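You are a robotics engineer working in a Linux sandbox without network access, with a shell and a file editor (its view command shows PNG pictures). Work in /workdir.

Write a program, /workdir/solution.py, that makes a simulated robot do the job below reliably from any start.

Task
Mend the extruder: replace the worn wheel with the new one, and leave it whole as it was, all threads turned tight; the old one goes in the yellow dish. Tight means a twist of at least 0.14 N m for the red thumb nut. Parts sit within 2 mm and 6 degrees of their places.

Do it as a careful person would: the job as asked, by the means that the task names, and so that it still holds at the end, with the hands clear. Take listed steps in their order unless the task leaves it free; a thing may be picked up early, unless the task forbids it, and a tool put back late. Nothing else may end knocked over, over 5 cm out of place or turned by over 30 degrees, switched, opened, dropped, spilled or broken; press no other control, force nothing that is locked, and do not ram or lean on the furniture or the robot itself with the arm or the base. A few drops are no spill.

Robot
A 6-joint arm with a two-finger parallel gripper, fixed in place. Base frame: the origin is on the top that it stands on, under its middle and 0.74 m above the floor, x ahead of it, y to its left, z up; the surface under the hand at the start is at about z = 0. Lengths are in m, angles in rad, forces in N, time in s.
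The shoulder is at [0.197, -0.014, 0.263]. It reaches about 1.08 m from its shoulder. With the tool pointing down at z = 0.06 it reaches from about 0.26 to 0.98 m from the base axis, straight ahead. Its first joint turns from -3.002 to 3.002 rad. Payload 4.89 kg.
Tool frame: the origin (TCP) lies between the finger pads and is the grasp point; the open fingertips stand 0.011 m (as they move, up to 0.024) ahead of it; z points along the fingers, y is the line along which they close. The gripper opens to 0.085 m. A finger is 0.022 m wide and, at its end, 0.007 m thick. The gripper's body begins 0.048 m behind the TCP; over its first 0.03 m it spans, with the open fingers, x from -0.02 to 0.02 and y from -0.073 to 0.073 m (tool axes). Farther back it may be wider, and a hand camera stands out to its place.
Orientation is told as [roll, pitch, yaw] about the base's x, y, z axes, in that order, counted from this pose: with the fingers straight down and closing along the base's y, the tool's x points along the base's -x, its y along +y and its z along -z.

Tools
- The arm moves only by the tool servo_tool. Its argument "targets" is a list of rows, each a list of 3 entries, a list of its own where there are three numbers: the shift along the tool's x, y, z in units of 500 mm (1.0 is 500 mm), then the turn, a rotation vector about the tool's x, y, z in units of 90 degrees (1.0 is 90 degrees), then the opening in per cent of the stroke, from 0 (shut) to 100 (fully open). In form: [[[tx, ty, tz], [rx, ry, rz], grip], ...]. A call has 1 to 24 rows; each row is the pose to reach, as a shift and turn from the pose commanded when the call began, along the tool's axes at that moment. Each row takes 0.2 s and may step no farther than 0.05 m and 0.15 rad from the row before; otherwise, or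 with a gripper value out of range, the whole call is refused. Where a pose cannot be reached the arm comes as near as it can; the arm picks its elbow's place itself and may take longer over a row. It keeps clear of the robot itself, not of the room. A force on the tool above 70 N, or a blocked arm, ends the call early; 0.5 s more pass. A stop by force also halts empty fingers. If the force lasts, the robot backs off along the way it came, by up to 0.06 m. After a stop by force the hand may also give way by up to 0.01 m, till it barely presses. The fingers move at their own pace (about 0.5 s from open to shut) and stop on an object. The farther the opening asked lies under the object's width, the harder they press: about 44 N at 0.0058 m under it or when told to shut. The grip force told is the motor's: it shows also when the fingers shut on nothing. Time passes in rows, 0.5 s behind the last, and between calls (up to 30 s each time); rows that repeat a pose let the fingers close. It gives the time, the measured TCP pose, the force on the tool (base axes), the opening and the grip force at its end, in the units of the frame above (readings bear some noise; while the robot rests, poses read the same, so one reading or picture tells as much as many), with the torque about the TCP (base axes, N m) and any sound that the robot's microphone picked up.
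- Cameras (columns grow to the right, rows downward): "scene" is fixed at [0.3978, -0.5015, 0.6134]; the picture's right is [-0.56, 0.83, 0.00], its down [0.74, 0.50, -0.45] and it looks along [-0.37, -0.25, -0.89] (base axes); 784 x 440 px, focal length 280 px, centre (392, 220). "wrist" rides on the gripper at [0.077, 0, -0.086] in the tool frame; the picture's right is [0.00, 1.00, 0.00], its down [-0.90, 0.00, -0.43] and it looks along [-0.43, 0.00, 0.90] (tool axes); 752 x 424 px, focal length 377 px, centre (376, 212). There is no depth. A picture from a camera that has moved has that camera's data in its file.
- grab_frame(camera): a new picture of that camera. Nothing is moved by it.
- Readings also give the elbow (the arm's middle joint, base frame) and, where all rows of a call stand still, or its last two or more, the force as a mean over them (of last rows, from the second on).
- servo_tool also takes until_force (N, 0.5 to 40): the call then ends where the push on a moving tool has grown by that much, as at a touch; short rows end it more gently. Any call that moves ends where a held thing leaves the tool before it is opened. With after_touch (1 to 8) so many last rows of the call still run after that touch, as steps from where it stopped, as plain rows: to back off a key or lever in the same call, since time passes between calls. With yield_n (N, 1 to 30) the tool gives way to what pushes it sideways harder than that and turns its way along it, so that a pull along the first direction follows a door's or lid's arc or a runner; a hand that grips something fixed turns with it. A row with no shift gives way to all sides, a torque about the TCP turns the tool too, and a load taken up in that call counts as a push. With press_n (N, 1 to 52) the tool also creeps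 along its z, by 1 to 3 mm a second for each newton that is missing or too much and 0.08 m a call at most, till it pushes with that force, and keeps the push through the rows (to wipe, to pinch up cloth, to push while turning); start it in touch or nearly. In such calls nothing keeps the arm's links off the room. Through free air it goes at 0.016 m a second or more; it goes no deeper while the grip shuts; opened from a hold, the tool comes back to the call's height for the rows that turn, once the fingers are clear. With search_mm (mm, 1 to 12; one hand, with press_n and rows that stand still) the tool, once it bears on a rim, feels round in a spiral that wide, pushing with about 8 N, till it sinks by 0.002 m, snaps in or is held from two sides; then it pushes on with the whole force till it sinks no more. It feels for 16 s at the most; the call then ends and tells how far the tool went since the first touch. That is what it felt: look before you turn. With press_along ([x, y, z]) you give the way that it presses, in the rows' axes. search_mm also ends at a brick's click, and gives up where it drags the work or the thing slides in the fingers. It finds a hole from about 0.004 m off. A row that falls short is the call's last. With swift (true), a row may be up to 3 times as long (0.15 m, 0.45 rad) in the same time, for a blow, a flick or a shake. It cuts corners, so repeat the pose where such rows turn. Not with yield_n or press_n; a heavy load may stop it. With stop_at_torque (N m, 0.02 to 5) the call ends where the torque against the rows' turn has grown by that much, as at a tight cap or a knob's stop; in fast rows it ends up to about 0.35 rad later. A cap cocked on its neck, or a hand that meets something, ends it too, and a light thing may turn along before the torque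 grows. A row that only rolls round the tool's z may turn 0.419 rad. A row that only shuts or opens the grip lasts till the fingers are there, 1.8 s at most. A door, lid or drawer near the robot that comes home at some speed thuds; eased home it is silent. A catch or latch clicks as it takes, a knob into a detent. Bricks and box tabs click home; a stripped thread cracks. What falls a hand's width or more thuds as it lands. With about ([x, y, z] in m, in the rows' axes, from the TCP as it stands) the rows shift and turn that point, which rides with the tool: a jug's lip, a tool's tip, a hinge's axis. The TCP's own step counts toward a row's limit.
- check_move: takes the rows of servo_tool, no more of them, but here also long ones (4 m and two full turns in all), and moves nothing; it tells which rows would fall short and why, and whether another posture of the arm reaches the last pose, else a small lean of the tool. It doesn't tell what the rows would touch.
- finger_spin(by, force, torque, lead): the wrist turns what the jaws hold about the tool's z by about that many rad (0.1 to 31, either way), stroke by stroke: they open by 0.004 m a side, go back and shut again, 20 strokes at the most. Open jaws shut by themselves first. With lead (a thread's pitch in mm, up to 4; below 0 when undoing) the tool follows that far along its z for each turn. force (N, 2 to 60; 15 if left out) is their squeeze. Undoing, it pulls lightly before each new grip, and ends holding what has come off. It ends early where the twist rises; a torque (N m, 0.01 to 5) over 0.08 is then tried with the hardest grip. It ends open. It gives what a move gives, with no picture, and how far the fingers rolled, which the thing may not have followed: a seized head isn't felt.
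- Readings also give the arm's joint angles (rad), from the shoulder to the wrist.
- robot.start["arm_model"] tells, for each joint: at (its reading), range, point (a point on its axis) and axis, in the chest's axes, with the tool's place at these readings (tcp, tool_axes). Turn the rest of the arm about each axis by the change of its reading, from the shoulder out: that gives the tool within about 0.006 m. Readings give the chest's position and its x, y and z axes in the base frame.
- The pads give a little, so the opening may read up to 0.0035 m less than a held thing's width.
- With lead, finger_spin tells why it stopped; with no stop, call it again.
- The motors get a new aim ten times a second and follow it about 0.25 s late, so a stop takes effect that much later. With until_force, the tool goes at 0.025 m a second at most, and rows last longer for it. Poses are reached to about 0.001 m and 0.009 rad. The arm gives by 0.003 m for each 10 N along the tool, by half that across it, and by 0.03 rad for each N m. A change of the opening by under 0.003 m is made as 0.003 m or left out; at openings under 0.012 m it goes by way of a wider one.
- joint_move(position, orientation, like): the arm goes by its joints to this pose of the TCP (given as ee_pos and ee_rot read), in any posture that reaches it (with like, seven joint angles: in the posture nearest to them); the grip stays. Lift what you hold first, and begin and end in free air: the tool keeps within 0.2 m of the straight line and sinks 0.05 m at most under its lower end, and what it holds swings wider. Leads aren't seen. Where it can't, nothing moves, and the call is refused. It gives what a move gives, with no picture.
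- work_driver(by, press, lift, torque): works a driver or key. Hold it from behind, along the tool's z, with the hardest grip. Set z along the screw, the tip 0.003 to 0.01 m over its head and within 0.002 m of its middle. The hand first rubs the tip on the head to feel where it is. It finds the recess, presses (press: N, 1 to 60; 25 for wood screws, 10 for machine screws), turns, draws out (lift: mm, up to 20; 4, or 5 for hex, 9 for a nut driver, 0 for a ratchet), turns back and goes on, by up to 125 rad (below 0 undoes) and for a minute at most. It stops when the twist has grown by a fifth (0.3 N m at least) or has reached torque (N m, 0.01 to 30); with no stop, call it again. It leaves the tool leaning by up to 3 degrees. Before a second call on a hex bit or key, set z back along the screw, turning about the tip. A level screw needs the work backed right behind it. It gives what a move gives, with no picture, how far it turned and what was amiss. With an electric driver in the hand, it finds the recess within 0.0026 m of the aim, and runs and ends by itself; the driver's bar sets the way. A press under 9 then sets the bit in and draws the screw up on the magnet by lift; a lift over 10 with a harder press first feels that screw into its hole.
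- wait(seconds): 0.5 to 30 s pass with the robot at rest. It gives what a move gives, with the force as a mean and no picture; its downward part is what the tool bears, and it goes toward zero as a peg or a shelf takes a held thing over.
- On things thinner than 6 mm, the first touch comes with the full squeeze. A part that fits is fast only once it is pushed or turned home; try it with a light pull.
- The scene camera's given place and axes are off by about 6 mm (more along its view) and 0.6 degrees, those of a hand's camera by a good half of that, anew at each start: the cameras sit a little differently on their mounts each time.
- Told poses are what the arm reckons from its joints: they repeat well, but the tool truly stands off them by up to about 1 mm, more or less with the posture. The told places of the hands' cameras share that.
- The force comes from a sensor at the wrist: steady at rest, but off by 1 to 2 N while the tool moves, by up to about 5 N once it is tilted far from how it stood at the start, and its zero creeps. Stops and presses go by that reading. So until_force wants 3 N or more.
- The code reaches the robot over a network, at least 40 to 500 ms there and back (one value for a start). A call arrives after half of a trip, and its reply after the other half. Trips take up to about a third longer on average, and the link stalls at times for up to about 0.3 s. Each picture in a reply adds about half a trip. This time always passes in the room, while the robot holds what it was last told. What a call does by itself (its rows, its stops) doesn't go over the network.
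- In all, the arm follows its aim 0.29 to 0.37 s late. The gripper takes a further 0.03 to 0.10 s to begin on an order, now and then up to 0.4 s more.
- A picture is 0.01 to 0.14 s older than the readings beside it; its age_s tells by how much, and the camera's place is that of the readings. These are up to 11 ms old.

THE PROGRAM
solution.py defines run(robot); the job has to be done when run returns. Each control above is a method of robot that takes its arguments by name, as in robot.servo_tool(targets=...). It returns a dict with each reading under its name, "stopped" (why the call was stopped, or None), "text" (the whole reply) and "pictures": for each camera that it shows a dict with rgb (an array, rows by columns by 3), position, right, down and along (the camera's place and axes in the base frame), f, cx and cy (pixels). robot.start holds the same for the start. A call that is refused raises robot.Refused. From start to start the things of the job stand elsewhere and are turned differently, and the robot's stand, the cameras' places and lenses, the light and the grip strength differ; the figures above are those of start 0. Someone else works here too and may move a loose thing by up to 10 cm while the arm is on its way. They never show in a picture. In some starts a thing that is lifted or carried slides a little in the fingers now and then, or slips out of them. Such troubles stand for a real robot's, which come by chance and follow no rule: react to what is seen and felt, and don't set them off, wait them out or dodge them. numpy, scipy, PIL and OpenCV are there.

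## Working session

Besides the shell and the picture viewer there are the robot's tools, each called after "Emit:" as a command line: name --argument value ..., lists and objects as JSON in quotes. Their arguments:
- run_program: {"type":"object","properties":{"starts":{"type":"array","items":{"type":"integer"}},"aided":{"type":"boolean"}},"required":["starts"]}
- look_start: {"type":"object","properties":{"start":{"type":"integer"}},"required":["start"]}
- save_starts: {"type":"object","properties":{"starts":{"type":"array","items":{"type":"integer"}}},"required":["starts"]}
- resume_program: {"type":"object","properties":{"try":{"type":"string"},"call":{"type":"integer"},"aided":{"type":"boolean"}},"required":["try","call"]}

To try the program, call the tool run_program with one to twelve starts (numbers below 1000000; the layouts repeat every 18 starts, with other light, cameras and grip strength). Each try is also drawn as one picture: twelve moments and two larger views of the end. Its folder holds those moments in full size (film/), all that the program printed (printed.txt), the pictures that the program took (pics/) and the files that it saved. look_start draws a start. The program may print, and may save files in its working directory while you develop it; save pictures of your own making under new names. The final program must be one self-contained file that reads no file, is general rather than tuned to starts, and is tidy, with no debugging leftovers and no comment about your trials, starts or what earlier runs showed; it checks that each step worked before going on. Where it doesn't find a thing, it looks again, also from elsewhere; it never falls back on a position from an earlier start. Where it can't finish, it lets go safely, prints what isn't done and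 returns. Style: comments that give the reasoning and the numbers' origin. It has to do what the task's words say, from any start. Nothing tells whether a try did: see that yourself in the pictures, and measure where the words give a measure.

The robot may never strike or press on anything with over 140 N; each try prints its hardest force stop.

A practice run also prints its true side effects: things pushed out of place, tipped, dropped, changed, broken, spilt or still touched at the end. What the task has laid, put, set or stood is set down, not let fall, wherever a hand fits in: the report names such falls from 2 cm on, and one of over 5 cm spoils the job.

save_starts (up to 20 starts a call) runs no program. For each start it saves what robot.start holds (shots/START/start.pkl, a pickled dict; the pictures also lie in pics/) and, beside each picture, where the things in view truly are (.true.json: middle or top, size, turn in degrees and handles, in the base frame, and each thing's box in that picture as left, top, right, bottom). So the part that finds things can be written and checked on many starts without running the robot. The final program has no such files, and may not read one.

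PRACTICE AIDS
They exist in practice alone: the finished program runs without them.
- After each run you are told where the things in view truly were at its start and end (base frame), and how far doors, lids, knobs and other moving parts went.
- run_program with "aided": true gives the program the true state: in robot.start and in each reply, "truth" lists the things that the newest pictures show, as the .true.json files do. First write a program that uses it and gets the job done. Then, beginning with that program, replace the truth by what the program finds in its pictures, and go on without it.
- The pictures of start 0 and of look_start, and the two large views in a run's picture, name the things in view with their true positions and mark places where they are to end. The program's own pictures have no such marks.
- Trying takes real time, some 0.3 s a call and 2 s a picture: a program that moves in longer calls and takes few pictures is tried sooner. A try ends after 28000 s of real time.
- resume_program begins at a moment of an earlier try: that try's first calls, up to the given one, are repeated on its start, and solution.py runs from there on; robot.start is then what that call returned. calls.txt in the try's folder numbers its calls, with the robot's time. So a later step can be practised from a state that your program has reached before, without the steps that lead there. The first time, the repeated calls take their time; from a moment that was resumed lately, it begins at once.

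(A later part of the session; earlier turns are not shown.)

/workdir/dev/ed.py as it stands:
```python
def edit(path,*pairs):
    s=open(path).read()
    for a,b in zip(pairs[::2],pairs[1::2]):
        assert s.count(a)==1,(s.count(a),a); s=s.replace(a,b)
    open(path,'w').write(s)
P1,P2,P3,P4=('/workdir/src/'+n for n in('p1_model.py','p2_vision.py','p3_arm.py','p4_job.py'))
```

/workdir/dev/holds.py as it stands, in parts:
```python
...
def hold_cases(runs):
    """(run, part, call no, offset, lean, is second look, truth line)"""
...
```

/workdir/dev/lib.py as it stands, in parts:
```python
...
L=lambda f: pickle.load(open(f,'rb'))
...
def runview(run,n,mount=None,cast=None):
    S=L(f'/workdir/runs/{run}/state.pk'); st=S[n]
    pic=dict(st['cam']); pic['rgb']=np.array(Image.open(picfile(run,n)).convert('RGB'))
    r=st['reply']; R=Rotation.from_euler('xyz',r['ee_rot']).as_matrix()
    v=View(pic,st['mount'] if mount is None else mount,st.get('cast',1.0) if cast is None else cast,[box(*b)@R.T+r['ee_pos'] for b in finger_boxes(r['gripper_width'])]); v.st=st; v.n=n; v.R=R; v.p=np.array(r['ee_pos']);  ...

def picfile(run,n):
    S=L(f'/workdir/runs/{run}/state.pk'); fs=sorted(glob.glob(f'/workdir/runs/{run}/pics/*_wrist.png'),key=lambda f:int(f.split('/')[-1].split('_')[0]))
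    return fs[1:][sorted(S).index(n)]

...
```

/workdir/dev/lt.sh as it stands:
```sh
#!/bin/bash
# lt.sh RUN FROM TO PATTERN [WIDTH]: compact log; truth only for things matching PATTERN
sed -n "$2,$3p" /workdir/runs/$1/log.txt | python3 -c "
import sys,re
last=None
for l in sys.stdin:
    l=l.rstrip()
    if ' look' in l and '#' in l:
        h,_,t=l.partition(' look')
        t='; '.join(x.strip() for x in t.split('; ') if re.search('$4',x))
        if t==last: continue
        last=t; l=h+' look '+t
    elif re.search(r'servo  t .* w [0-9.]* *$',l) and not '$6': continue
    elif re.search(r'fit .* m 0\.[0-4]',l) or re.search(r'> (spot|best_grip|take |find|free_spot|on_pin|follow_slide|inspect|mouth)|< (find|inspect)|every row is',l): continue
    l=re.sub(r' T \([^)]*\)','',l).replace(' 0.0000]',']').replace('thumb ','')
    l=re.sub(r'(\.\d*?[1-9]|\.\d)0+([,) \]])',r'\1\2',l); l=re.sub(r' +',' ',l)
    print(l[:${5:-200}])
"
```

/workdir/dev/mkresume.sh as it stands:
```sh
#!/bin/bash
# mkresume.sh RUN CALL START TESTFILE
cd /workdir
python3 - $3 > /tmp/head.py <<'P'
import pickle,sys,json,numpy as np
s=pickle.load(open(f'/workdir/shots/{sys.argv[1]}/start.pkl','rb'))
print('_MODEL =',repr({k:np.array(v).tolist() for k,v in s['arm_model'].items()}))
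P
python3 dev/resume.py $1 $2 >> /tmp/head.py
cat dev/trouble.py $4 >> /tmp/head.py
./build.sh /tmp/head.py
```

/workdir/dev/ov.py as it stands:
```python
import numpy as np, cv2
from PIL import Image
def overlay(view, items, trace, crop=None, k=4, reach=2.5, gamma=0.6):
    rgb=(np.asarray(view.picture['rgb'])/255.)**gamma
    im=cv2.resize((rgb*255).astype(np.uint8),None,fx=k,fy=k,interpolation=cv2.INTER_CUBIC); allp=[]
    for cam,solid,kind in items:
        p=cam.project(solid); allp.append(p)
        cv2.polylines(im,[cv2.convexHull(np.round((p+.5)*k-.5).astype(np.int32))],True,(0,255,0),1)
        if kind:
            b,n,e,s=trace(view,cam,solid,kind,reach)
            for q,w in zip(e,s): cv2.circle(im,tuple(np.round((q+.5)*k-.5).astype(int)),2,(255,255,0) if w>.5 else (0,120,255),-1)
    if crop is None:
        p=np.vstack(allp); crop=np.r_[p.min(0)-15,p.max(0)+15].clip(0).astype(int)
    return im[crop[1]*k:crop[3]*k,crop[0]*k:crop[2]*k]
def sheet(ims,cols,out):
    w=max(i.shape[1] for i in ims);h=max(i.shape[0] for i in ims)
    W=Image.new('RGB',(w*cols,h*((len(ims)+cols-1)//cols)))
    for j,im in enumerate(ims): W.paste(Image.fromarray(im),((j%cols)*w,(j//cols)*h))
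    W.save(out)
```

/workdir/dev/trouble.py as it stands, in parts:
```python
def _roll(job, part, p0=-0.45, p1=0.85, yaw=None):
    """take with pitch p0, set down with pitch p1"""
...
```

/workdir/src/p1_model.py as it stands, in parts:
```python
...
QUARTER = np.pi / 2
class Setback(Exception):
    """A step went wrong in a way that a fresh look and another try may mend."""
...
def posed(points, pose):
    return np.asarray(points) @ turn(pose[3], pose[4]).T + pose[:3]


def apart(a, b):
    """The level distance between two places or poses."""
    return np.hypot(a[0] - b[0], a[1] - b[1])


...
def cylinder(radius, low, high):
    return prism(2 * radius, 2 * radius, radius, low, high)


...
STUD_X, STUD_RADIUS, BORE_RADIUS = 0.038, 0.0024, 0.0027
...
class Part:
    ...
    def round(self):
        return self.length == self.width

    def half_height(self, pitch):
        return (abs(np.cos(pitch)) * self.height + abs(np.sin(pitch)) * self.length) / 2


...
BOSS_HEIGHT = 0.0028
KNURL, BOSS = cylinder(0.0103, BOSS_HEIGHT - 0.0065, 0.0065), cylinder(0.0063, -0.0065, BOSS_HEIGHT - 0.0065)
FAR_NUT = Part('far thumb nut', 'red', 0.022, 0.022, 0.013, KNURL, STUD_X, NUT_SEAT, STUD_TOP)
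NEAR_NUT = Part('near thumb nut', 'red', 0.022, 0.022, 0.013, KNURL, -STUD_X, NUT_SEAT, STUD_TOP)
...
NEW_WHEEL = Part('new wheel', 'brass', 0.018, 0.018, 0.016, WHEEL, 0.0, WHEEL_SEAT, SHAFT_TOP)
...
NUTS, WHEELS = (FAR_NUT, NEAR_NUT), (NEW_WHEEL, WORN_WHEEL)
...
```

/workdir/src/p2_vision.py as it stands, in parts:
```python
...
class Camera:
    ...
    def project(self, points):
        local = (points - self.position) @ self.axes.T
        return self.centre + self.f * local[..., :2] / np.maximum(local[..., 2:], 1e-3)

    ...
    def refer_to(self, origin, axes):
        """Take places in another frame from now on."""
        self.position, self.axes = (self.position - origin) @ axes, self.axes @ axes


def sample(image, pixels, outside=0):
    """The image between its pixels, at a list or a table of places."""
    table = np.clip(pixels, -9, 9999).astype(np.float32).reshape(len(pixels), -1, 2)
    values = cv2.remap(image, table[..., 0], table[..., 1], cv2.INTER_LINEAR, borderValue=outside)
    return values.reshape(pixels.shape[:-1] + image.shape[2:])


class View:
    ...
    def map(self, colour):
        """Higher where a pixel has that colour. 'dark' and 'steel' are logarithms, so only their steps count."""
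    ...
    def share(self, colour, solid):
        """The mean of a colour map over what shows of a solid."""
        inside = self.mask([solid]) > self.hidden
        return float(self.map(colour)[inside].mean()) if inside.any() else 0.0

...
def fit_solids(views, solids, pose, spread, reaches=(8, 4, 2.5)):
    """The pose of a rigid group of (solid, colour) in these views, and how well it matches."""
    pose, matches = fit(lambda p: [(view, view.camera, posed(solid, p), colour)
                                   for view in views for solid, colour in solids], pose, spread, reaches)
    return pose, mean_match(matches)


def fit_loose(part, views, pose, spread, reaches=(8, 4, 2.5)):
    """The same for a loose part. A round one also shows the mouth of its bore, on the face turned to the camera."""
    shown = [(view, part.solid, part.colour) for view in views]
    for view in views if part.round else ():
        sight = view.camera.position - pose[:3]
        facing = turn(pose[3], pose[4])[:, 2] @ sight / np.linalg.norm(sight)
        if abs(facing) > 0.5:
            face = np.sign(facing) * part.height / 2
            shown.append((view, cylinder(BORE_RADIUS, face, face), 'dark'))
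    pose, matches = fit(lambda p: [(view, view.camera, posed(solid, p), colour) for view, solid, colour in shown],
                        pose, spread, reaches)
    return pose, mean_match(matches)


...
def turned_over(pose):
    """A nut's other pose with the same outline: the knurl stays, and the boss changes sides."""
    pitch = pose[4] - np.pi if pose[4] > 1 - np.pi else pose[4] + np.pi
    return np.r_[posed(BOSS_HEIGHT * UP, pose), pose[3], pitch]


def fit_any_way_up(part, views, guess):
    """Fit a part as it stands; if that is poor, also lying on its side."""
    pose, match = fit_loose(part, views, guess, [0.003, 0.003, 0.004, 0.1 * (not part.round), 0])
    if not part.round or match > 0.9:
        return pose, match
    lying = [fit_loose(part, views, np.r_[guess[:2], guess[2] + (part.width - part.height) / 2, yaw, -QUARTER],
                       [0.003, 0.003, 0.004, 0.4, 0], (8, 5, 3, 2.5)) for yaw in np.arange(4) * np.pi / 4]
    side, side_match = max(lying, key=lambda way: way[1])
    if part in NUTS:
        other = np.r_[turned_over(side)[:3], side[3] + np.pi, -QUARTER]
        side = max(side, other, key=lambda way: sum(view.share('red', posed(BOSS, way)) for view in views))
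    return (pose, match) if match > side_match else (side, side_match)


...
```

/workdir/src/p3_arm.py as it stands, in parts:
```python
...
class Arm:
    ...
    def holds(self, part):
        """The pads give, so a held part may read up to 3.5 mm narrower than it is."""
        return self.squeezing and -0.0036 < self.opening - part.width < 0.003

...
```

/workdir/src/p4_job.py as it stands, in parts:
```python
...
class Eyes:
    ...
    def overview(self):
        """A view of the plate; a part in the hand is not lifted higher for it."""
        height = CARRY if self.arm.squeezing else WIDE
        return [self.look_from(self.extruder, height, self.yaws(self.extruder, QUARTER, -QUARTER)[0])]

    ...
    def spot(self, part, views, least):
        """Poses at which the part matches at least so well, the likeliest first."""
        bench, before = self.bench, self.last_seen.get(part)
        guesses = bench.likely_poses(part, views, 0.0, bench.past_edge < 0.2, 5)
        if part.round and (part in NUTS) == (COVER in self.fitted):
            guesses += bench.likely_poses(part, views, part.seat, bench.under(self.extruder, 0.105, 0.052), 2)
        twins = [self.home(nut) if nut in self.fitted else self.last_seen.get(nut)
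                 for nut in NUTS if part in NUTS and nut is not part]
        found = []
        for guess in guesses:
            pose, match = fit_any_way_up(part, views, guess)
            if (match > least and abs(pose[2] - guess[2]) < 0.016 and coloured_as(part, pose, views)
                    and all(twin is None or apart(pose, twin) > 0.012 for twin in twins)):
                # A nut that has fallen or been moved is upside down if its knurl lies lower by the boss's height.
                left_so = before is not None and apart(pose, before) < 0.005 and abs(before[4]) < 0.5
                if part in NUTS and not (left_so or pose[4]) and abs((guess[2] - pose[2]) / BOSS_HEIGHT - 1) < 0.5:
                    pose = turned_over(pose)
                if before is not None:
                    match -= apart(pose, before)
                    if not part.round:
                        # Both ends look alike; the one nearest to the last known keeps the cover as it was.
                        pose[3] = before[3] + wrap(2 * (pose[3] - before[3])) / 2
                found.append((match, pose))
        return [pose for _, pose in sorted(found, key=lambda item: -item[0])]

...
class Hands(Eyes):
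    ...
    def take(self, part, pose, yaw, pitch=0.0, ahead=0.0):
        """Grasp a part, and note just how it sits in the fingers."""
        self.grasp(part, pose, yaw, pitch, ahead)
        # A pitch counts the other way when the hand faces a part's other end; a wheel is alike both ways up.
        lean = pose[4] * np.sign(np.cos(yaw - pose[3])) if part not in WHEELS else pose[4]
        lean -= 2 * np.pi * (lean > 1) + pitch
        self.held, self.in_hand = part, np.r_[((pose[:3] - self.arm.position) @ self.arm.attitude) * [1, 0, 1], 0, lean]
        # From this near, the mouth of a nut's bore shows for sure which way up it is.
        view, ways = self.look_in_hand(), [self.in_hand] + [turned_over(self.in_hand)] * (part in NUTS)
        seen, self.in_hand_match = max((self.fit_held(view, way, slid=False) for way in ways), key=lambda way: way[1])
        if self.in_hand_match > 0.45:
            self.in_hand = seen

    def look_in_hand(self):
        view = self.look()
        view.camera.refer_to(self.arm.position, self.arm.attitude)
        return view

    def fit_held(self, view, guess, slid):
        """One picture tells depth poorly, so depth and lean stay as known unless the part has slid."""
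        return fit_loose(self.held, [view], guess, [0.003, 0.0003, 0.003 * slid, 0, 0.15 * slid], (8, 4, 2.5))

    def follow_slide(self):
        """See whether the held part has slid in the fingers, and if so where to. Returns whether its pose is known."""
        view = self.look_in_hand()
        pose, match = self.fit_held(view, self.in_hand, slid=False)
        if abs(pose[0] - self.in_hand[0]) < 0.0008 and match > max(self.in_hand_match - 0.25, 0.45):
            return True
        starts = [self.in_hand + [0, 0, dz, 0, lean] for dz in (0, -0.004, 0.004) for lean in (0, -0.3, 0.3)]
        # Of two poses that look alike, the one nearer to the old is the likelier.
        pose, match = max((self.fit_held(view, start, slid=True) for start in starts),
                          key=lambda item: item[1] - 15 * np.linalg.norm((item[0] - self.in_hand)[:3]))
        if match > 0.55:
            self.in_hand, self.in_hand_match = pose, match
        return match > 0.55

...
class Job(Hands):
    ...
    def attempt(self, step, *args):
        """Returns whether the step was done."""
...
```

```bash
cd /workdir && cat > /tmp/a.py <<'E'
exec(open('/workdir/dev/lib.py').read())
import re,os
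def rimscore(v,pose):
    a=(np.arange(32)+.5)*np.pi/16; ring=lambda r: posed(np.c_[r*np.cos(a),r*np.sin(a),np.full(32,-0.0065)],pose)
    P=np.stack([v.camera.project(ring(r)) for r in (0.0048,0.0055,0.0062,0.0069,0.0076)],1)
    d=sample(v.map('dark'),P)
    return np.median(np.ptp(d,axis=1)), np.median(np.abs(d[:,1]-d[:,3]))
def mouth(v,pose):
    out=[]
    for w in (pose,turned_over(pose)):
        face=np.sign(np.cos(w[4]))*0.0065
        out.append(v.share('dark',posed(cylinder(0.0022,face,face),w)))
    return out
for run in sorted(os.listdir('runs')):
    if not re.match('0(15|16|20|23)_',run): continue
    lines=open(f'runs/{run}/log.txt').read().split('\n'); part=''
    for i,l in enumerate(lines):
        m=re.match(r' *> (?:take|grasp) (\w+ (?:thumb )?\w+)',l)
        if m: part=m.group(1)
        if l.strip().startswith('in_hand') and 'look' in lines[i-1] and 'nut' in part:
            n=int(re.search(r'#(\d+)',lines[i-1]).group(1)); ih=np.array(l.split('[')[1].split(']')[0].split(),float)
            if abs(ih[-1])>0.1: continue
            v=runview(run,n); v.camera.refer_to(v.p,v.R)
            ih=np.r_[ih[:3],0,0]
            p,m=fit_solids([v],[(KNURL,'red')],ih,[0.003,0.0003,0,0,0])
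            print(run,n,np.round(p[:3],4),round(m,2),np.round(rimscore(v,turned_over(p)),3),np.round(np.diff(mouth(v,p)),2))
E
python3 /tmp/a.py; grep -h "< spot" runs/020*/log.txt | cut -c1-60 | sort | uniq | head -20
```

```text
020_start15 89 [ 0.0002 -0.0006 -0.0197] 0.0 [0.037 0.023] [-0.29]
020_start15 224 [-0.0003  0.0003 -0.0201] 0.89 [0.095 0.029] [-0.7]
020_start15 253 [-0.0002 -0.0002 -0.0201] 0.9 [0.098 0.035] [-0.84]
020_start9 88 [ 0.0003  0.     -0.0196] 0.0 [0.091 0.06 ] [-0.38]
020_start9 204 [-0.0003  0.0004 -0.0198] 0.86 [0.069 0.023] [-0.88]
020_start9 239 [-0.0003 -0.0003 -0.0208] 0.96 [0.076 0.028] [-0.69]
023_start9 65 [-0.0006 -0.0006 -0.0205] 0.93 [0.404 0.262] [0.36]
   < spot ([0.3392 0.0159 0.0168 0.7801 0.0000])
   < spot ([0.3846 0.0455 0.0175 0.7841 0.0000])
   < spot ([0.3956 0.1565 0.0158 0.7841 0.0000], [0.4816 0.5
   < spot ([0.4470 0.1485 0.0154 0.7801 0.0000])
   < spot ([0.5963 0.2113 0.0199 0.7801 0.0000], [0.4448 0.3
   < spot ([0.5963 0.2113 0.0205 0.7801 0.0000], [0.5350 0.1
   < spot ([0.6103 0.2928 0.0217 0.7841 0.0000], [0.4966 0.4
   < spot ([0.6105 0.2929 0.0211 0.7841 0.0000], [0.3526 0.3
   < spot ([0.6435 0.2055 0.0156 0.7841 0.0000])
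   < spot ([0.6449 0.1336 0.0156 0.7801 0.0000])
   < spot ([0.6846 0.3007 0.0136 2.3725 0.0000])
   < spot ([0.6846 0.3008 0.0139 2.3717 0.0000])
   < spot ([0.7083 0.2522 0.0131 2.3516 0.0000])
   < spot ([0.7145 0.3182 0.0140 2.3672 0.0000])
  < spot ([0.5962 0.2111 0.0188 0.9592 0.0000])
  < spot ([0.5962 0.2112 0.0184 0.9568 0.0000])
  < spot ([0.5968 0.2117 0.0187 0.9568 0.0000])
  < spot ([0.6108 0.2939 0.0193 0.7831 0.0000])
  < spot ([0.6111 0.2937 0.0199 0.7830 0.0000])
  < spot ([0.6119 0.2937 0.0198 0.7845 0.0000])
```

```bash
cd /workdir && cat dev/holds.py | head -30; grep -n -m3 -B2 -A3 "held\|in_hand\|hold" runs/016_start0/log.txt | cut -c1-150 | head -30
```

```text
import re
def hold_cases(runs):
    """(run, part, call no, offset, lean, is second look, truth line)"""
    P={'thumb nut':NUT,'cover':COVER,'new wheel':NEW_WHEEL,'worn wheel':WORN_WHEEL}
    for run in runs:
        lines=open(f'/workdir/runs/{run}/log.txt').read().split('\n'); part=None
        for i,l in enumerate(lines):
            m=re.search(r'> grasp (thumb nut|cover|new wheel|worn wheel)',l)
            if m: part=P[m[1]]; k=0
            m=re.search(r'> in_hand Hold\[(.*?)\] lean (\S+)',l)
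            if m:
                n=int(re.search(r'#(\d+) look',lines[i+1])[1])
                yield run,part,n,np.array(m[1].split(),float),float(m[2]),k,lines[i+1]; k+=1
81- #39 finge {'force': 40, 'by': -31, 'lead': -0.8} t 202.9000 (0.2497, -0.5295, 0.1228) (0.0050, -0.0140, 1.2160) F (0.2000, -0.5000, 0.0000) T (0.0
82- #40 servo  t 203.8000 (0.2499, -0.5283, 0.1231) (0.0040, -0.0020, 1.2170) F (0.3000, -0.6000, -0.6000) T (0.0800, 0.0400, 0.0000) w 0.0327  
83: #41 finge {'force': 40, 'by': -31, 'lead': -0.8} t 248.1000 (0.2496, -0.5295, 0.1294) (0.0020, -0.0040, 1.2150) F (0.1000, -0.3000, -0.1000) T (0.
84- > put_down Hold[0.0000 0.0000 -0.0205] lean 0.000 [0.2406 -0.3299 0.0155 -1.5726 0.0000]
85-  #42 servo  t 249.2000 (0.2496, -0.5291, 0.1458) (0.0020, -0.0040, 1.2150) F (-0.3000, -0.5000, -0.7000) T (0.0800, -0.0300, 0.0200) w 0.0220  
86-  #43 servo  t 254.5000 (0.2413, -0.3296, 0.1447) (0.0000, -0.0020, -1.5760) F (-0.3000, -0.8000, -0.1000) T (0.1100, -0.0400, 0.0100) w 0.0220  
--
117- #61 finge {'force': 40, 'by': -31, 'lead': -0.8} t 426.1000 (0.2501, -0.4511, 0.1218) (-0.0090, -0.0070, 1.1990) F (0.0000, -0.4000, 0.4000) T (0
118- #62 servo  t 427.1000 (0.2501, -0.4526, 0.1219) (-0.0040, 0.0000, 1.1990) F (0.2000, -0.5000, 0.3000) T (0.0600, 0.0100, 0.0000) w 0.0327  
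119: #63 finge {'force': 40, 'by': -31, 'lead': -0.8} t 471.1000 (0.2503, -0.4511, 0.1278) (-0.0100, 0.0000, 1.1980) F (0.0000, -0.9000, 0.7000) T (0.
120- > put_down Hold[0.0000 0.0000 -0.0205] lean 0.000 [0.3305 -0.3801 0.0155 -1.5719 0.0000]
121-  #64 servo  t 472.2000 (0.2504, -0.4510, 0.1462) (0.0010, 0.0030, 1.1970) F (0.1000, -0.5000, 0.2000) T (0.0700, -0.0100, -0.0200) w 0.0220  
122-  #65 servo  t 477.5000 (0.3301, -0.3797, 0.1460) (0.0000, -0.0020, -1.5690) F (-0.7000, -0.7000, 0.7000) T (0.1100, -0.1100, 0.0000) w 0.0220  
--
237-   #122 servo  t 577.6000 (0.3304, -0.3296, 0.0363) (-0.0020, -0.0020, -1.5710) F (-1.0000, -0.2000, 0.6000) T (0.0100, -0.1600, 0.0000) w 0.0179 
238-  < grasp Hold[0.0072 -0.0000 -0.0187] lean 0.000
239:  > in_hand Hold[0.0072 -0.0000 -0.0187] lean 0.000
240-   #123 look w wheel [0.33, -0.337, 0.017] y-132.0 t0; r cover [0.28, -0.26, 0.014] y0.0 t0; umb nut [0.33, -0.38, 0.016] y-86.0 t0; umb nut [0.24
241-  < in_hand ([0.0069 -0.0001 -0.0187], -0.0165, 0.8035)
242- < pick_up Hold[0.0069 -0.0001 -0.0187] lean -0.017
```

```bash
cd /workdir && sed -i "s/'thumb nut':NUT/'thumb nut':FAR_NUT/" dev/holds.py && cat > /tmp/a.py <<'E'
exec(open('/workdir/dev/lib.py').read()); exec(open('/workdir/dev/holds.py').read())
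import os
runs=[r for r in sorted(os.listdir('runs')) if re.match('01[456]_',r) and os.path.exists(f'runs/{r}/state.pk')]
out=[]
for run,part,n,off,lean,k,_ in hold_cases(runs):
    if part is not FAR_NUT or k: continue
    v=runview(run,n); v.camera.refer_to(v.p,v.R)
    p,m=fit_loose(part,[v],np.r_[off,0,0],[0.003,0.0003,0,0,0])
    d=[v.share('dark',posed(cylinder(0.0022,f,f),w)) for w,f in ((p,0.0065),(turned_over(p),-0.0065))]
    out.append('%s:%.2f/%.2f'%(run[2:].replace('start',''),m,d[1]-d[0]))
print(' '.join(out))
E
python3 /tmp/a.py
```

```text
5_2:0.77/-0.83 5_2:0.88/-0.84 5_2:0.96/-0.71 5_2:0.82/-0.87 5_2:0.76/-0.78 5_6:0.87/-0.66 5_6:0.91/-0.61 6_0:0.89/-0.67 6_0:0.93/-0.53 6_1:0.79/-0.69 6_1:0.93/-1.06 6_16:0.90/-0.80 6_16:0.73/-0.90 6_17:0.71/-0.99 6_17:0.90/-0.87 6_5:0.86/-0.57 6_5:0.88/-0.45 6_5:0.83/-0.64 6_5:0.92/-0.68 6_5:0.68/-0.49
```

```bash
cd /workdir && python3 - <<'E'
exec(open('/workdir/dev/ed.py').read())
edit(P1,'''    def half_height(self, pitch):''','''    def mouth(self, face):
        """The mouth of its bore on the upper (1) or lower (-1) face."""
        return cylinder(BORE_RADIUS, face * self.height / 2, face * self.height / 2)

    def half_height(self, pitch):''')
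edit(P2,'''            face = np.sign(facing) * part.height / 2
            shown.append((view, cylinder(BORE_RADIUS, face, face), 'dark'))
''','''            shown.append((view, part.mouth(np.sign(facing)), 'dark'))
''','''def fit_any_way_up(part, views, guess):''','''def upside_down(pose, upright_z, before):
    """A nut stays as it was stood. One that has fallen or rolled is upside down if its knurl lies lower by the boss."""
    if before is not None and apart(pose, before) < 0.005 and abs(np.sin(before[4])) < 0.5:
        return np.cos(before[4]) < 0
    return 0.5 < (upright_z - pose[2]) / BOSS_HEIGHT < 1.5


def fit_any_way_up(part, views, guess):''')
edit(P4,'''                # A nut that has fallen or been moved is upside down if its knurl lies lower by the boss's height.
                left_so = before is not None and apart(pose, before) < 0.005 and abs(before[4]) < 0.5
                if part in NUTS and not (left_so or pose[4]) and abs((guess[2] - pose[2]) / BOSS_HEIGHT - 1) < 0.5:
''','''                if part in NUTS and not pose[4] and upside_down(pose, guess[2], before):
''','''        # From this near, the mouth of a nut's bore shows for sure which way up it is.
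        view, ways = self.look_in_hand(), [self.in_hand] + [turned_over(self.in_hand)] * (part in NUTS)
        seen, self.in_hand_match = max((self.fit_held(view, way, slid=False) for way in ways), key=lambda way: way[1])
        if self.in_hand_match > 0.45:
            self.in_hand = seen
''','''        view = self.look_in_hand()
        seen, self.in_hand_match = self.fit_held(view, self.in_hand, slid=False)
        if self.in_hand_match > 0.45:
            self.in_hand = seen
        # From this near, the place of the bore's dark mouth shows for sure which way up a nut is.
        if part in NUTS and not lean and (view.share('dark', posed(part.mouth(-1), turned_over(seen)))
                                          > view.share('dark', posed(part.mouth(1), seen))):
            self.in_hand = turned_over(seen)
            raise Setback(f'the {part.name} is upside down')
''')
E
sed -i 's/cylinder(0.0022,f,f)/cylinder(0.0027,f,f)/' /tmp/a.py; python3 /tmp/a.py
cat > dev/f1.py <<'E'
@_test
def run(job):
    _roll(job, NEAR_NUT)
    print('nut on side', job.attempt(_repark, job, NEAR_NUT))
    job.attempt(_repark, job, NEW_WHEEL)
    _roll(job, NEW_WHEEL, yaw=job.extruder[3] - QUARTER)
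    print('wheel on side', job.attempt(_repark, job, NEW_WHEEL))
    _roll(job, FAR_NUT, yaw=job.extruder[3] - QUARTER); _roll(job, FAR_NUT)
    print('nut upside down', job.attempt(_repark, job, FAR_NUT))
    job.overview()
E
dev/mkresume.sh 020_start9 131 9 dev/f1.py; sed -i "s/re.search('\$4',x)/re.search(r'\$4',x)/" dev/lt.sh
```

```text
5_2:0.77/-0.56 5_2:0.88/-0.58 5_2:0.96/-0.54 5_2:0.82/-0.62 5_2:0.76/-0.51 5_6:0.87/-0.43 5_6:0.91/-0.40 6_0:0.89/-0.50 6_0:0.93/-0.42 6_1:0.79/-0.53 6_1:0.93/-0.70 6_16:0.90/-0.62 6_16:0.73/-0.58 6_17:0.71/-0.69 6_17:0.90/-0.63 6_5:0.86/-0.41 6_5:0.88/-0.34 6_5:0.83/-0.44 6_5:0.92/-0.48 6_5:0.68/-0.36
1337 solution.py
```

Emit:
resume_program --try "020_start9" --call 131 --aided true

```text
start 9: the program ran to its end; ended at 2779 s after 895 calls; force stops 0; side effects: none; picture: runs/024_start9/film.png
truly, at the start (base frame, m): new wheel middle [0.385, 0.045, 0.017], turned 18.0 degrees; extruder cover middle [0.523, 0.17, 0.087], turned 45.0 degrees; red thumb nut middle [0.496, 0.143, 0.098], turned 45.0 degrees; red thumb nut middle [0.55, 0.197, 0.098], turned 45.0 degrees; feed scrap top [0.612, 0.294, 0.013], turned 45.0 degrees; extruder middle [0.523, 0.17, 0.056], turned 45.0 degrees; repair jig plate middle [0.513, 0.18, 0.01], turned 45.0 degrees; yellow dish middle [0.612, 0.294, 0.02], turned 45.0 degrees
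truly, at the end (base frame, m): new wheel middle [0.67, 0.247, 0.017], turned 113.0 degrees; extruder cover middle [0.715, 0.318, 0.014], turned 136.0 degrees; red thumb nut middle [0.636, 0.212, 0.016], turned 82.0 degrees; red thumb nut middle [0.475, 0.247, 0.019], turned 132.0 degrees; worn wheel middle [0.611, 0.293, 0.021], turned 45.0 degrees; feed scrap top [0.612, 0.294, 0.013], turned 45.0 degrees; extruder middle [0.523, 0.169, 0.056], turned 45.0 degrees; repair jig plate middle [0.513, 0.18, 0.01], turned 45.0 degrees; yellow dish middle [0.612, 0.294, 0.02], turned 45.0 degrees; extruder leaflet middle [0.237, 0.422, 0.133], turned 49.0 degrees
nut on side True
wheel on side True
Setback: the far thumb nut is upside down.
Setback: a part slipped out of the fingers.
Setback: a part slipped out of the fingers.
Setback: the far thumb nut does not stay upright.
Setback: the fingers missed the far thumb nut.
Setback: a part slipped out of the fingers.
Setback: the far thumb nut is upside down.
Setback: the far thumb nut does not stay upright.
nut upside down False
```

```bash
cd /workdir; grep -n "^> TROUBLE\|^<!\|^> pick_up" runs/024_start9/log.txt | cut -c1-70 | tr '\n' ';'; echo; dev/lt.sh 024_start9 1 330 'nut|w wheel' 230 | grep -v "fit \|until_force.: 5\|put_down\|follow_sl\|free_spot" | sed 's/umb nut//g; s/w wheel/W/' | head -90
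```

```text
1:> TROUBLE roll near thumb nut;36:> pick_up near thumb nut 0.0000;125:> pick_up new wheel 0.0070;165:> TROUBLE roll new wheel;203:> pick_up new wheel 0.0070;297:> TROUBLE roll far thumb nut;333:> TROUBLE roll far thumb nut;369:> pick_up far thumb nut 0.0000;396:<! pick_up Setback('the far thumb nut is upside down');415:> pick_up far thumb nut 0.0000;554:<! pick_up Setback('a part slipped out of the fingers');557:> pick_up far thumb nut 0.0000;647:<! pick_up Setback('a part slipped out of the fingers');650:> pick_up far thumb nut 0.0000;895:<! pick_up Setback('the far thumb nut does not stay upright');896:> pick_up far thumb nut 0.0000;1079:<! pick_up Setback('the fingers missed the far thumb nut');1082:> pick_up far thumb nut 0.0000;1321:<! pick_up Setback('a part slipped out of the fingers');1323:> pick_up far thumb nut 0.0000;1376:<! pick_up Setback('the far thumb nut is upside down');1394:> pick_up far thumb nut 0.0000;1627:<! pick_up Setback('the far thumb nut does not stay upright');
> TROUBLE roll near nut
 #3 look W [0.385, 0.045, 0.017] y18.0 t0;  [0.643, 0.205, 0.016] y-47.0 t0;  [0.396, 0.156, 0.016] y41.0 t0
 < spot ([0.6433 0.2055 0.0161 0.7923])
 > grasp near nut [0.6433 0.2055 0.0161 0.7923] 0.7923 -0.45 0.0000
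 #18 look W [0.385, 0.045, 0.017] y18.0 t0;  [0.644, 0.205, 0.016] y-47.0 t0;  [0.396, 0.156, 0.016] y41.0 t0
 in_hand [-0.0012 -0.0 -0.0249 0.0 0.45] 0.9365
#22 servo {'until_force': 4} t 710.3 (0.5213, 0.2826, 0.0372) (-0.002, 0.85, 0.79) F (0.2, -1.8, 4.3) w 0.0218 STOP touch
> pick_up near nut 0.0000
 #26 look W [0.385, 0.045, 0.017] y18.0 t0;  [0.508, 0.274, 0.019] y-45.0 t90;  [0.396, 0.156, 0.016] y41.0 t0
 < spot ([0.5076 0.2738 0.0195 3.9327 -1.5708])
 < best_grip (3.9327, 0.0)
 < best_grip (3.9327, -0.45)
 > grasp near nut [0.5076 0.2738 0.0206 3.9327 -1.5708] 3.9327 -0.45 0.0000
 #43 look W [0.385, 0.045, 0.017] y18.0 t0;  [0.508, 0.273, 0.019] y-45.0 t90;  [0.396, 0.156, 0.016] y41.0 t0
 in_hand [-0.0001 0.0001 -0.0209 0.0 -1.1208] 0.5613
 #48 look W [0.385, 0.045, 0.017] y18.0 t0;  [0.636, 0.198, 0.047] y113.0 t16;  [0.396, 0.156, 0.016] y41.0 t0
 in_hand [0.0007 -0.0001 -0.0198 0.0 -1.0729] 0.9685
 #50 servo {'until_force': 4} t 781.4 (0.6467, 0.2087, 0.0343) (-0.002, 0.85, 0.792) F (0.4, -1.5, 4.3) w 0.0203 STOP touch
 #54 look W [0.385, 0.045, 0.017] y18.0 t0;  [0.637, 0.199, 0.016] y112.0 t0;  [0.396, 0.156, 0.016] y41.0 t0
 < spot ([0.6369 0.1992 0.0163 0.7923])
 < best_grip (2.8867, 0.0)
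 > grasp near nut [0.6369 0.1992 0.0161 0.7923] 2.8867 0.0 0.0000
 in_hand [-0.0004 -0.0006 -0.0205 0.0] 0.9455
#67 look W [0.385, 0.045, 0.017] y18.0 t0;  [0.523, 0.17, 0.125] y82.0 t1;  [0.396, 0.156, 0.016] y41.0 t0
 #70 look W [0.385, 0.045, 0.017] y18.0 t0;  [0.635, 0.212, 0.046] y82.0 t0;  [0.396, 0.156, 0.016] y41.0 t0
 in_hand [-0.0004 -0.0006 -0.0205 0.0] 0.9455
 #72 servo {'until_force': 4} t 826.7 (0.6353, 0.2127, 0.0362) (0.0, -0.002, 2.365) F (0.5, -0.3, 1.1) w 0.0215 STOP touch
> pick_up neW 0.0070
 #76 look W [0.385, 0.045, 0.017] y18.0 t0;  [0.636, 0.212, 0.016] y82.0 t0;  [0.396, 0.156, 0.016] y41.0 t0
 < spot ([0.3845 0.0455 0.0173 0.7923])
 < best_grip (0.7923, 0.0)
 > grasp neW [0.3845 0.0455 0.0176 0.7923] 0.7923 0.0 0.0070
 #87 look W [0.385, 0.045, 0.017] y23.0 t0;  [0.636, 0.212, 0.016] y82.0 t0;  [0.396, 0.156, 0.016] y41.0 t0
 in_hand [0.0063 -0.0001 -0.0189 0.0] 0.8861
#90 look W [0.519, 0.174, 0.127] y113.0 t0;  [0.636, 0.212, 0.016] y82.0 t0;  [0.396, 0.156, 0.016] y41.0 t0
 #93 look W [0.671, 0.248, 0.047] y23.0 t1;  [0.636, 0.212, 0.016] y82.0 t0;  [0.396, 0.156, 0.016] y41.0 t0
 in_hand [0.0063 -0.0001 -0.0189 0.0] 0.8861
 #95 servo {'until_force': 4} t 881.5 (0.6665, 0.2435, 0.0369) (0.004, 0.004, 0.794) F (-0.1, 0.2, 0.6) w 0.0164 STOP touch
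> TROUBLE roll neW
 #99 look W [0.671, 0.248, 0.017] y23.0 t0;  [0.636, 0.212, 0.016] y82.0 t0;  [0.396, 0.156, 0.016] y41.0 t0
 < spot ([0.6711 0.248 0.0168 0.7923])
 > grasp neW [0.6711 0.248 0.0168 0.7923] -0.7785 -0.45 0.0000
 #113 look W [0.671, 0.247, 0.017] y23.0 t0;  [0.636, 0.212, 0.016] y82.0 t0;  [0.396, 0.156, 0.016] y41.0 t0
 in_hand [0.0002 0.0 -0.0234 0.0 0.45] 0.2934
#117 servo {'until_force': 4} t 934.0 (0.5201, 0.2801, 0.0353) (0.004, 0.845, 0.796) F (0.8, -1.8, 4.0) w 0.0164 STOP touch
> pick_up neW 0.0070
 #121 look W [0.511, 0.27, 0.017] y135.0 t90;  [0.636, 0.212, 0.016] y82.0 t0;  [0.396, 0.156, 0.016] y41.0 t0
 < spot ([0.5107 0.2699 0.0172 0.7795 -1.5708])
 < best_grip (3.9211, 0.0)
 < best_grip (3.9211, -0.45)
 > grasp neW [0.5107 0.2699 0.0186 0.7795 -1.5708] 3.9211 -0.45 0.0000
 #138 look W [0.511, 0.269, 0.017] y135.0 t90;  [0.636, 0.212, 0.016] y82.0 t0;  [0.396, 0.156, 0.016] y41.0 t0
 in_hand [-0.0 -0.0 -0.0224 0.0 -1.1208] 0.5024
 #142 look W [0.537, 0.339, 0.048] y-157.0 t15;  [0.636, 0.212, 0.016] y82.0 t0;  [0.396, 0.156, 0.016] y41.0 t0
 in_hand [0.0011 0.0003 -0.0222 0.0 -1.0887] 0.7445
 #144 servo {'until_force': 4} t 1001.2 (0.5471, 0.3273, 0.0353) (-0.002, 0.848, -0.778) F (0.6, 1.2, 2.7) w 0.0164 STOP touch
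 #148 look W [0.538, 0.337, 0.017] y-157.0 t0;  [0.636, 0.212, 0.016] y82.0 t0;  [0.396, 0.156, 0.016] y41.0 t0
 < spot ([0.5376 0.3375 0.016 0.7923])
 < best_grip (2.3631, 0.0)
 > grasp neW [0.5376 0.3375 0.016 0.7923] 2.3631 0.0 0.0070
 in_hand [0.0079 -0.0004 -0.0184 0.0] 0.5817
#161 look W [0.519, 0.174, 0.129] y-157.0 t0;  [0.636, 0.212, 0.016] y82.0 t0;  [0.396, 0.156, 0.016] y41.0 t0
 #164 look W [0.67, 0.247, 0.049] y113.0 t0;  [0.636, 0.212, 0.016] y82.0 t0;  [0.396, 0.156, 0.016] y41.0 t0
 in_hand [0.0079 -0.0004 -0.0184 0.0] 0.5817
 #166 servo {'until_force': 4} t 1046.6 (0.6652, 0.2424, 0.0347) (-0.004, 0.003, 0.796) F (0.3, 0.0, 1.1) w 0.0164 STOP touch
> TROUBLE roll far nut
 #170 look W [0.67, 0.247, 0.017] y113.0 t0;  [0.636, 0.212, 0.016] y82.0 t0;  [0.396, 0.156, 0.016] y41.0 t0
 < spot ([0.3957 0.1564 0.0158 0.7923], [0.4869 0.4842 0.024 4.81 -1.5708])
 > grasp far nut [0.3957 0.1564 0.0158 0.7923] -0.7785 -0.45 0.0000
 #185 look W [0.67, 0.247, 0.017] y113.0 t0;  [0.636, 0.212, 0.016] y82.0 t0;  [0.396, 0.157, 0.016] y41.0 t0
 in_hand [-0.0004 -0.0 -0.0251 0.0 0.45] 0.8596
#189 servo {'until_force': 4} t 1104.6 (0.4864, 0.2605, 0.0376) (-0.005, 0.85, 0.785) F (0.3, -0.9, 3.6) w 0.0218 STOP touch
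```

```bash
cd /workdir && dev/lt.sh 024_start9 331 900 'nut \[(?!0.636, 0.212)' 200 | grep -v "fit \|until_force.: 5\|put_down\|follow_sl\|best_grip\|check would" | sed 's/umb nut//g; s/far nut//' | cut -c1-150 | head -100
```

```text
> TROUBLE roll 
 #193 look  [0.473, 0.251, 0.019] y136.0 t90
 < spot ([0.4729 0.2515 0.0188 3.9382 -1.5708])
< free_spot [0.508 0.2682 0.0161 0.7923]
 > grasp  [0.4729 0.2515 0.0188 3.9382 -1.5708] 7.0798 -0.45 0.0000
 #206 look  [0.473, 0.251, 0.019] y135.0 t90
 in_hand [0.0015 0.0 -0.0204 0.0 -4.2624] 0.4360
#210 servo {'until_force': 4} t 1154.0 (0.5181, 0.2787, 0.0341) (-0.002, 0.847, 0.792) F (-0.1, -0.8, 4.2) w 0.0203 STOP touch
> pick_up  0.0000
 #214 look  [0.509, 0.27, 0.016] y158.0 t180
 < spot ([0.5092 0.27 0.0138 0.7923])
 > grasp  [0.5092 0.27 0.0138 0.7923] -0.7785 0.0 0.0000
 #224 look  [0.51, 0.27, 0.016] y158.0 t180
 <! take Setback('the  is upside down')
<! pick_up Setback('the  is upside down')
> empty_hand 
#228 look  [0.524, 0.169, 0.129] y-22.0 t179
< free_spot [0.5499 0.3392 0.0161 2.3631]
 #231 look  [0.55, 0.339, 0.047] y-21.0 t163
 in_hand [-0.001 0.0003 -0.017 0.0 -3.1416] 0.5609
 #233 servo {'until_force': 4} t 1205.5 (0.5453, 0.3439, 0.036) (0.002, 0.297, 2.37) F (-0.6, -0.4, 0.8) w 0.0203 STOP touch
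> pick_up  0.0000
 #237 look  [0.551, 0.338, 0.016] y-22.0 t180
 < spot ([0.5512 0.3382 0.018 0.7923 -3.1416])
 < free_spot [0.4868 0.261 0.0161 0.7923]
 > grasp  [0.5512 0.3382 0.018 0.7923 -3.1416] 2.3631 -0.45 0.0000
 in_hand [-0.0003 0.0 -0.0247 0.0 -2.6916] 0.4423
 #258 look  [0.486, 0.259, 0.05] y-77.0 t106
 in_hand [0.0008 -0.0005 -0.0278 0.0 -2.7392] 0.9001
 #260 servo {'until_force': 4} t 1268.4 (0.5012, 0.2762, 0.0385) (0.002, 0.85, 0.792) F (0.4, -1.5, 4.4) w 0.0203 STOP touch
 #264 look  [0.489, 0.263, 0.019] y-45.0 t90
 < spot ([0.4888 0.2635 0.0192 0.7689 -1.5708], [0.3191 0.4177 0.0222 -0.8451 -1.5708])
 < free_spot [0.5079 0.2823 0.0161 0.7923]
 > grasp  [0.4888 0.2635 0.0206 0.7689 -1.5708] 3.9104 -0.45 0.0000
 in_hand [0.0006 -0.0002 -0.0211 0.0 -4.2624] 0.5460
 #285 look  [0.508, 0.282, 0.047] y68.0 t164
 in_hand [0.0012 -0.0004 -0.0194 0.0 -4.2943] 0.8646
 #287 servo {'until_force': 4} t 1334.4 (0.5178, 0.2926, 0.0348) (0.003, 0.85, 0.796) F (0.3, -1.2, 3.9) w 0.0203 STOP touch
 #291 look  [0.509, 0.283, 0.016] y67.0 t180
 < spot ([0.5086 0.2831 0.0163 0.7923 -3.1416])
 < free_spot [0.4728 0.2467 0.0161 0.7923]
 > grasp  [0.5086 0.2831 0.0161 0.7923 -3.1416] -2.0875 -0.45 0.0000
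 #308 look  [0.509, 0.282, 0.016] y76.0 t175
 in_hand [0.0006 -0.0002 -0.0271 0.0 -2.6916] 0.7600
 #309 servo t 1388.8 (0.5138, 0.2919, 0.0998) (-0.007, -0.449, -2.089) F (0.0, -1.0, 0.9) w 0.0121 STOP stopped in row 6: the held thing left the tool
<! pick_up Setback('a part slipped out of the fingers')
> empty_hand 
> pick_up  0.0000
 #312 look  [0.488, 0.299, 0.019] y89.0 t90
 < spot ([0.4884 0.2989 0.0201 -0.0237 -1.5708])
 < free_spot [0.5151 0.2612 0.0161 0.7923]
 > grasp  [0.4884 0.2989 0.0206 -0.0237 -1.5708] 3.1179 -0.45 0.0000
 in_hand [0.0006 -0.0001 -0.0206 0.0 -4.2624] 0.5625
 #333 look  [0.515, 0.261, 0.046] y-112.0 t164
 in_hand [0.0014 -0.0002 -0.0197 0.0 -4.2657] 0.8853
 #335 servo {'until_force': 4} t 1454.2 (0.5248, 0.2707, 0.0347) (0.003, 0.848, 0.798) F (0.0, -1.7, 4.2) w 0.0203 STOP touch
 #339 look  [0.516, 0.261, 0.016] y-112.0 t180
 < spot ([0.5155 0.2616 0.0165 0.7923 -3.1416])
 < free_spot [0.5358 0.3391 0.0161 -0.7785]
 > grasp  [0.5155 0.2616 0.0161 0.7923 -3.1416] -2.0875 -0.45 0.0000
 #356 look  [0.515, 0.261, 0.016] y-109.0 t176
 in_hand [-0.0008 -0.0004 -0.0268 0.0 -2.6916] 0.7885
 #357 servo t 1507.8 (0.5203, 0.2706, 0.0711) (0.002, -0.447, -2.089) F (-0.3, -1.1, 1.1) w 0.0105 STOP stopped in row 3: the held thing left the tool
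<! pick_up Setback('a part slipped out of the fingers')
> empty_hand 
> pick_up  0.0000
 #360 look  [0.511, 0.254, 0.016] y-151.0 t180
 < spot ([0.5112 0.2543 0.0162 0.7923 -3.1416])
 < free_spot [0.5429 0.3321 0.0161 -0.7785]
 > grasp  [0.5112 0.2543 0.0161 0.7923 -3.1416] -2.0875 -0.45 0.0000
 #378 look  [0.512, 0.254, 0.016] y-148.0 t180
 in_hand [-0.0004 -0.0 -0.0258 0.0 -2.6916] 0.7843
 #382 look  [0.544, 0.331, 0.051] y-108.0 t105
 in_hand [0.0006 0.0001 -0.0257 0.0 -2.7263] 0.9184
 #384 servo {'until_force': 4} t 1577.4 (0.5562, 0.319, 0.0379) (0.002, 0.85, -0.778) F (0.8, 1.2, 1.9) w 0.0203 STOP touch
 #388 look  [0.544, 0.329, 0.019] y-136.0 t90
 < spot ([0.5444 0.3291 0.0205 5.4718 -1.5708])
 < free_spot [0.4868 0.261 0.0161 0.7923]
 > grasp  [0.5444 0.3291 0.0206 5.4718 -1.5708] 8.6134 -0.45 0.0000
 #404 look  [0.545, 0.33, 0.019] y-136.0 t90
 in_hand [0.0011 0.0 -0.0205 0.0 -4.2624] 0.3691
 #408 look  [0.486, 0.26, 0.046] y-158.0 t165
 in_hand [0.0011 0.0 -0.0205 0.0 -4.2624] 0.3691
 #410 servo {'until_force': 4} t 1638.6 (0.4972, 0.2719, 0.034) (-0.004, 0.847, 0.791) F (-0.3, -1.7, 3.1) w 0.0203 STOP touch
 #414 look  [0.488, 0.262, 0.016] y-157.0 t180
 < spot ([0.488 0.262 0.0161 0.7923 -3.1416], [0.3203 0.4177 0.025 1.0865 -1.5708])
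 < free_spot [0.5079 0.2823 0.0161 0.7923]
 > grasp  [0.488 0.262 0.0161 0.7923 -3.1416] -2.0875 -0.45 0.0000
 #430 look  [0.488, 0.26, 0.016] y-149.0 t178
 in_hand [0.0005 -0.0006 -0.0261 0.0 -2.6916] 0.7963
 #435 look  [0.508, 0.282, 0.051] y-22.0 t105
 in_hand [0.0014 -0.0007 -0.0247 0.0 -2.7161] 0.9444
 #437 servo {'until_force': 4} t 1703.3 (0.5202, 0.2957, 0.0396) (0.007, 0.85, 0.8) F (-0.5, -1.4, 4.0) w 0.0203 STOP touch
 #441 look  [0.51, 0.283, 0.019] y-48.0 t90
 < spot ([0.5103 0.283 0.0191 0.7192 -1.5708])
 < free_spot [0.4728 0.2467 0.0161 0.7923]
 > grasp  [0.5103 0.283 0.0191 0.7192 -1.5708] 3.8608 -0.45 0.0000
 in_hand [0.0018 0.0 -0.0212 0.0 -4.2624] 0.4388
 #463 look  [0.474, 0.247, 0.048] y-158.0 t164
 in_hand [0.0017 0.0 -0.0178 0.0 -4.2204] 0.8648
```

```bash
cd /workdir && cat > /tmp/a.py <<'E'
exec(open('/workdir/dev/lib.py').read())
R='024_start9'; S=L(f'runs/{R}/state.pk')
# wide views from the right side: track the leaflet by differences
prev=None; ims=[]
for n,st in sorted(S.items()):
    r=st['reply']
    if r['ee_pos'][2]>0.29 and abs(r['ee_rot'][2]-2.36)<0.1 and apart(r['ee_pos'],st['extruder'])<0.02:
        im=np.array(Image.open(picfile(R,n)).convert('RGB')); g=cv2.GaussianBlur(im[250:,230:520].mean(2),(0,0),2)
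        d=0 if prev is None else np.abs(g/g.mean()-prev/prev.mean()).mean(); prev=g
        print(n,round(d,2),end='; ')
        if d>0.06 or not ims: ims.append(cv2.putText(cv2.resize(im,None,fx=.5,fy=.5,interpolation=cv2.INTER_AREA),str(n),(5,20),0,.7,(0,0,255),2))
sheet(ims[:9],3,'pics/n1.png')
E
python3 /tmp/a.py
```

```text
12 0; 35 0.06; 106 0.05; 130 0.03; 178 0.02; 200 0.05; 246 0.03; 272 0.03; 300 0.02; 322 0.02; 348 0.03; 370 0.05; 397 0.07; 422 0.07; 450 0.04; 477 0.03; 503 0.04; 530 0.03; 556 0.02; 583 0.02; 601 0.04; 629 0.03; 659 0.05; 685 0.05; 712 0.02; 735 0.45; 766 0.02; 793 0.02; 821 0.03; 849 0.03; 877 0.02; 895 0.04; 
```

View /workdir/pics/n1.png

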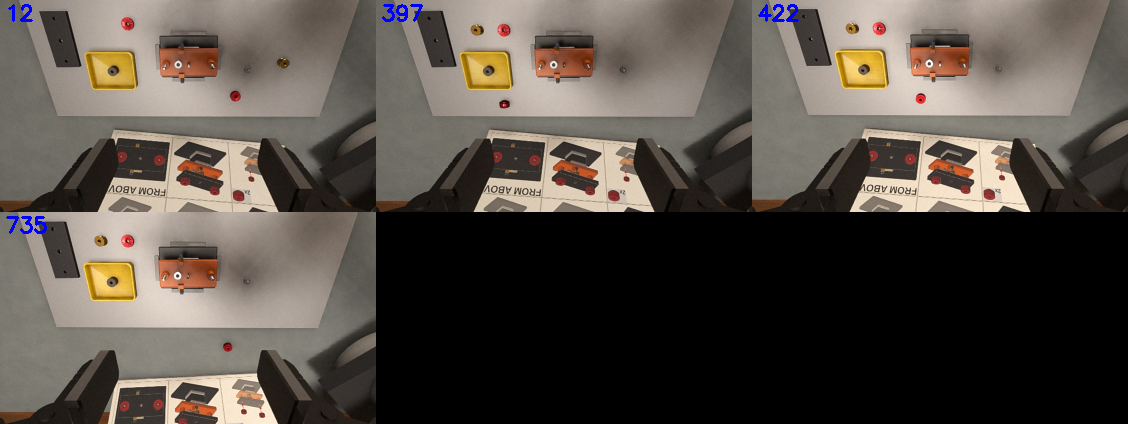

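```bash
cd /workdir && a=$(grep -n "#712 look" runs/024_start9/log.txt | cut -d: -f1); b=$(grep -n "#735 look" runs/024_start9/log.txt | cut -d: -f1); dev/lt.sh 024_start9 $a $b 'nut \[(?!0.636, 0.212)' 200 all | grep -v "fit " | sed 's/umb nut//g; s/far nut//' | cut -c1-150
```

```text
 #712 look  [0.473, 0.247, 0.016] y-157.0 t180
 < best_grip (0.5305, -0.45)
 < free_spot [0.5079 0.2823 0.0161 0.7923]
 > grasp  [0.473 0.2474 0.0161 0.7923 -3.1416] 0.5305 -0.45 0.0000
 #714 servo t 2358.6 (0.4635, 0.2419, 0.1468) (0.002, -0.449, 0.529) F (-1.5, 0.8, -1.1) w 0.0343
 #715 servo t 2360.4 (0.4638, 0.2417, 0.0631) (0.003, -0.449, 0.529) F (-1.7, 0.8, -1.2) w 0.0343
 #716 servo t 2362.0 (0.4638, 0.2416, 0.0632) (0.003, -0.449, 0.529) F (-1.3, 1.0, -0.7) w 0.0343
 #717 servo {'until_force': 5} t 2364.9 (0.4642, 0.2417, 0.0388) (-0.005, -0.45, 0.532) F (-1.6, 0.8, -0.7) w 0.0343
 #718 servo t 2367.1 (0.4641, 0.2412, 0.0404) (-0.009, -0.454, 0.534) F (-0.6, -1.6, 4.1) w 0.0203
 #719 look  [0.474, 0.247, 0.016] y-163.0 t176
 in_hand [-0.0007 0.0004 -0.0266 0.0 -2.6916] 0.7940
 > put_down [0.5079 0.2823 0.0161 0.7923] 0.8500
 #720 servo t 2371.0 (0.4635, 0.242, 0.1469) (-0.006, -0.45, 0.533) F (-1.4, 1.2, -1.4) w 0.0199
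 #721 servo t 2372.7 (0.4826, 0.259, 0.1467) (0.004, -0.038, 0.611) F (-0.3, -0.1, 0.1) w 0.0117 STOP stopped in row 4: the held thing left the tool; 
 <! put_down Setback('a part slipped out of the fingers')
<! pick_up Setback('a part slipped out of the fingers')
> empty_hand 
> pick_up  0.0000
 #722 servo t 2374.6 (0.4828, 0.2585, 0.1597) (0.002, 0.003, 0.792) F (-0.4, 0.1, -0.1) w 0.0846
 #723 look  [0.32, 0.235, 0.007] y-55.0 t180
 #724 servo t 2379.4 (0.4833, 0.259, 0.1593) (0.002, 0.002, -0.779) F (-0.1, 0.0, -0.3) w 0.0846
 < spot ([0.3206 0.4203 0.0209 -0.8001 -1.5708])
 #726 servo t 2386.2 (0.3455, 0.3955, 0.1592) (0.0, 0.005, 1.884) F (-0.1, 0.0, 0.0) w 0.0846
 #727 servo t 2388.5 (0.321, 0.4202, 0.16) (0.002, -0.001, 2.358) F (0.2, -0.2, 0.3) w 0.0846
 #729 servo t 2393.3 (0.3206, 0.4199, 0.1594) (-0.002, 0.0, 0.792) F (-0.3, -0.1, 0.5) w 0.0846
 < spot ()
 #731 servo t 2399.2 (0.5223, 0.1691, 0.3096) (-0.002, -0.002, -0.775) F (-0.5, 0.0, -0.3) w 0.0846
 #733 servo t 2405.5 (0.5223, 0.1694, 0.3093) (-0.005, -0.003, 1.88) F (-0.4, -0.1, 0.3) w 0.0846
 #734 servo t 2407.8 (0.5227, 0.17, 0.3097) (0.002, -0.002, 2.363) F (-0.3, -0.4, -0.5) w 0.0846
```

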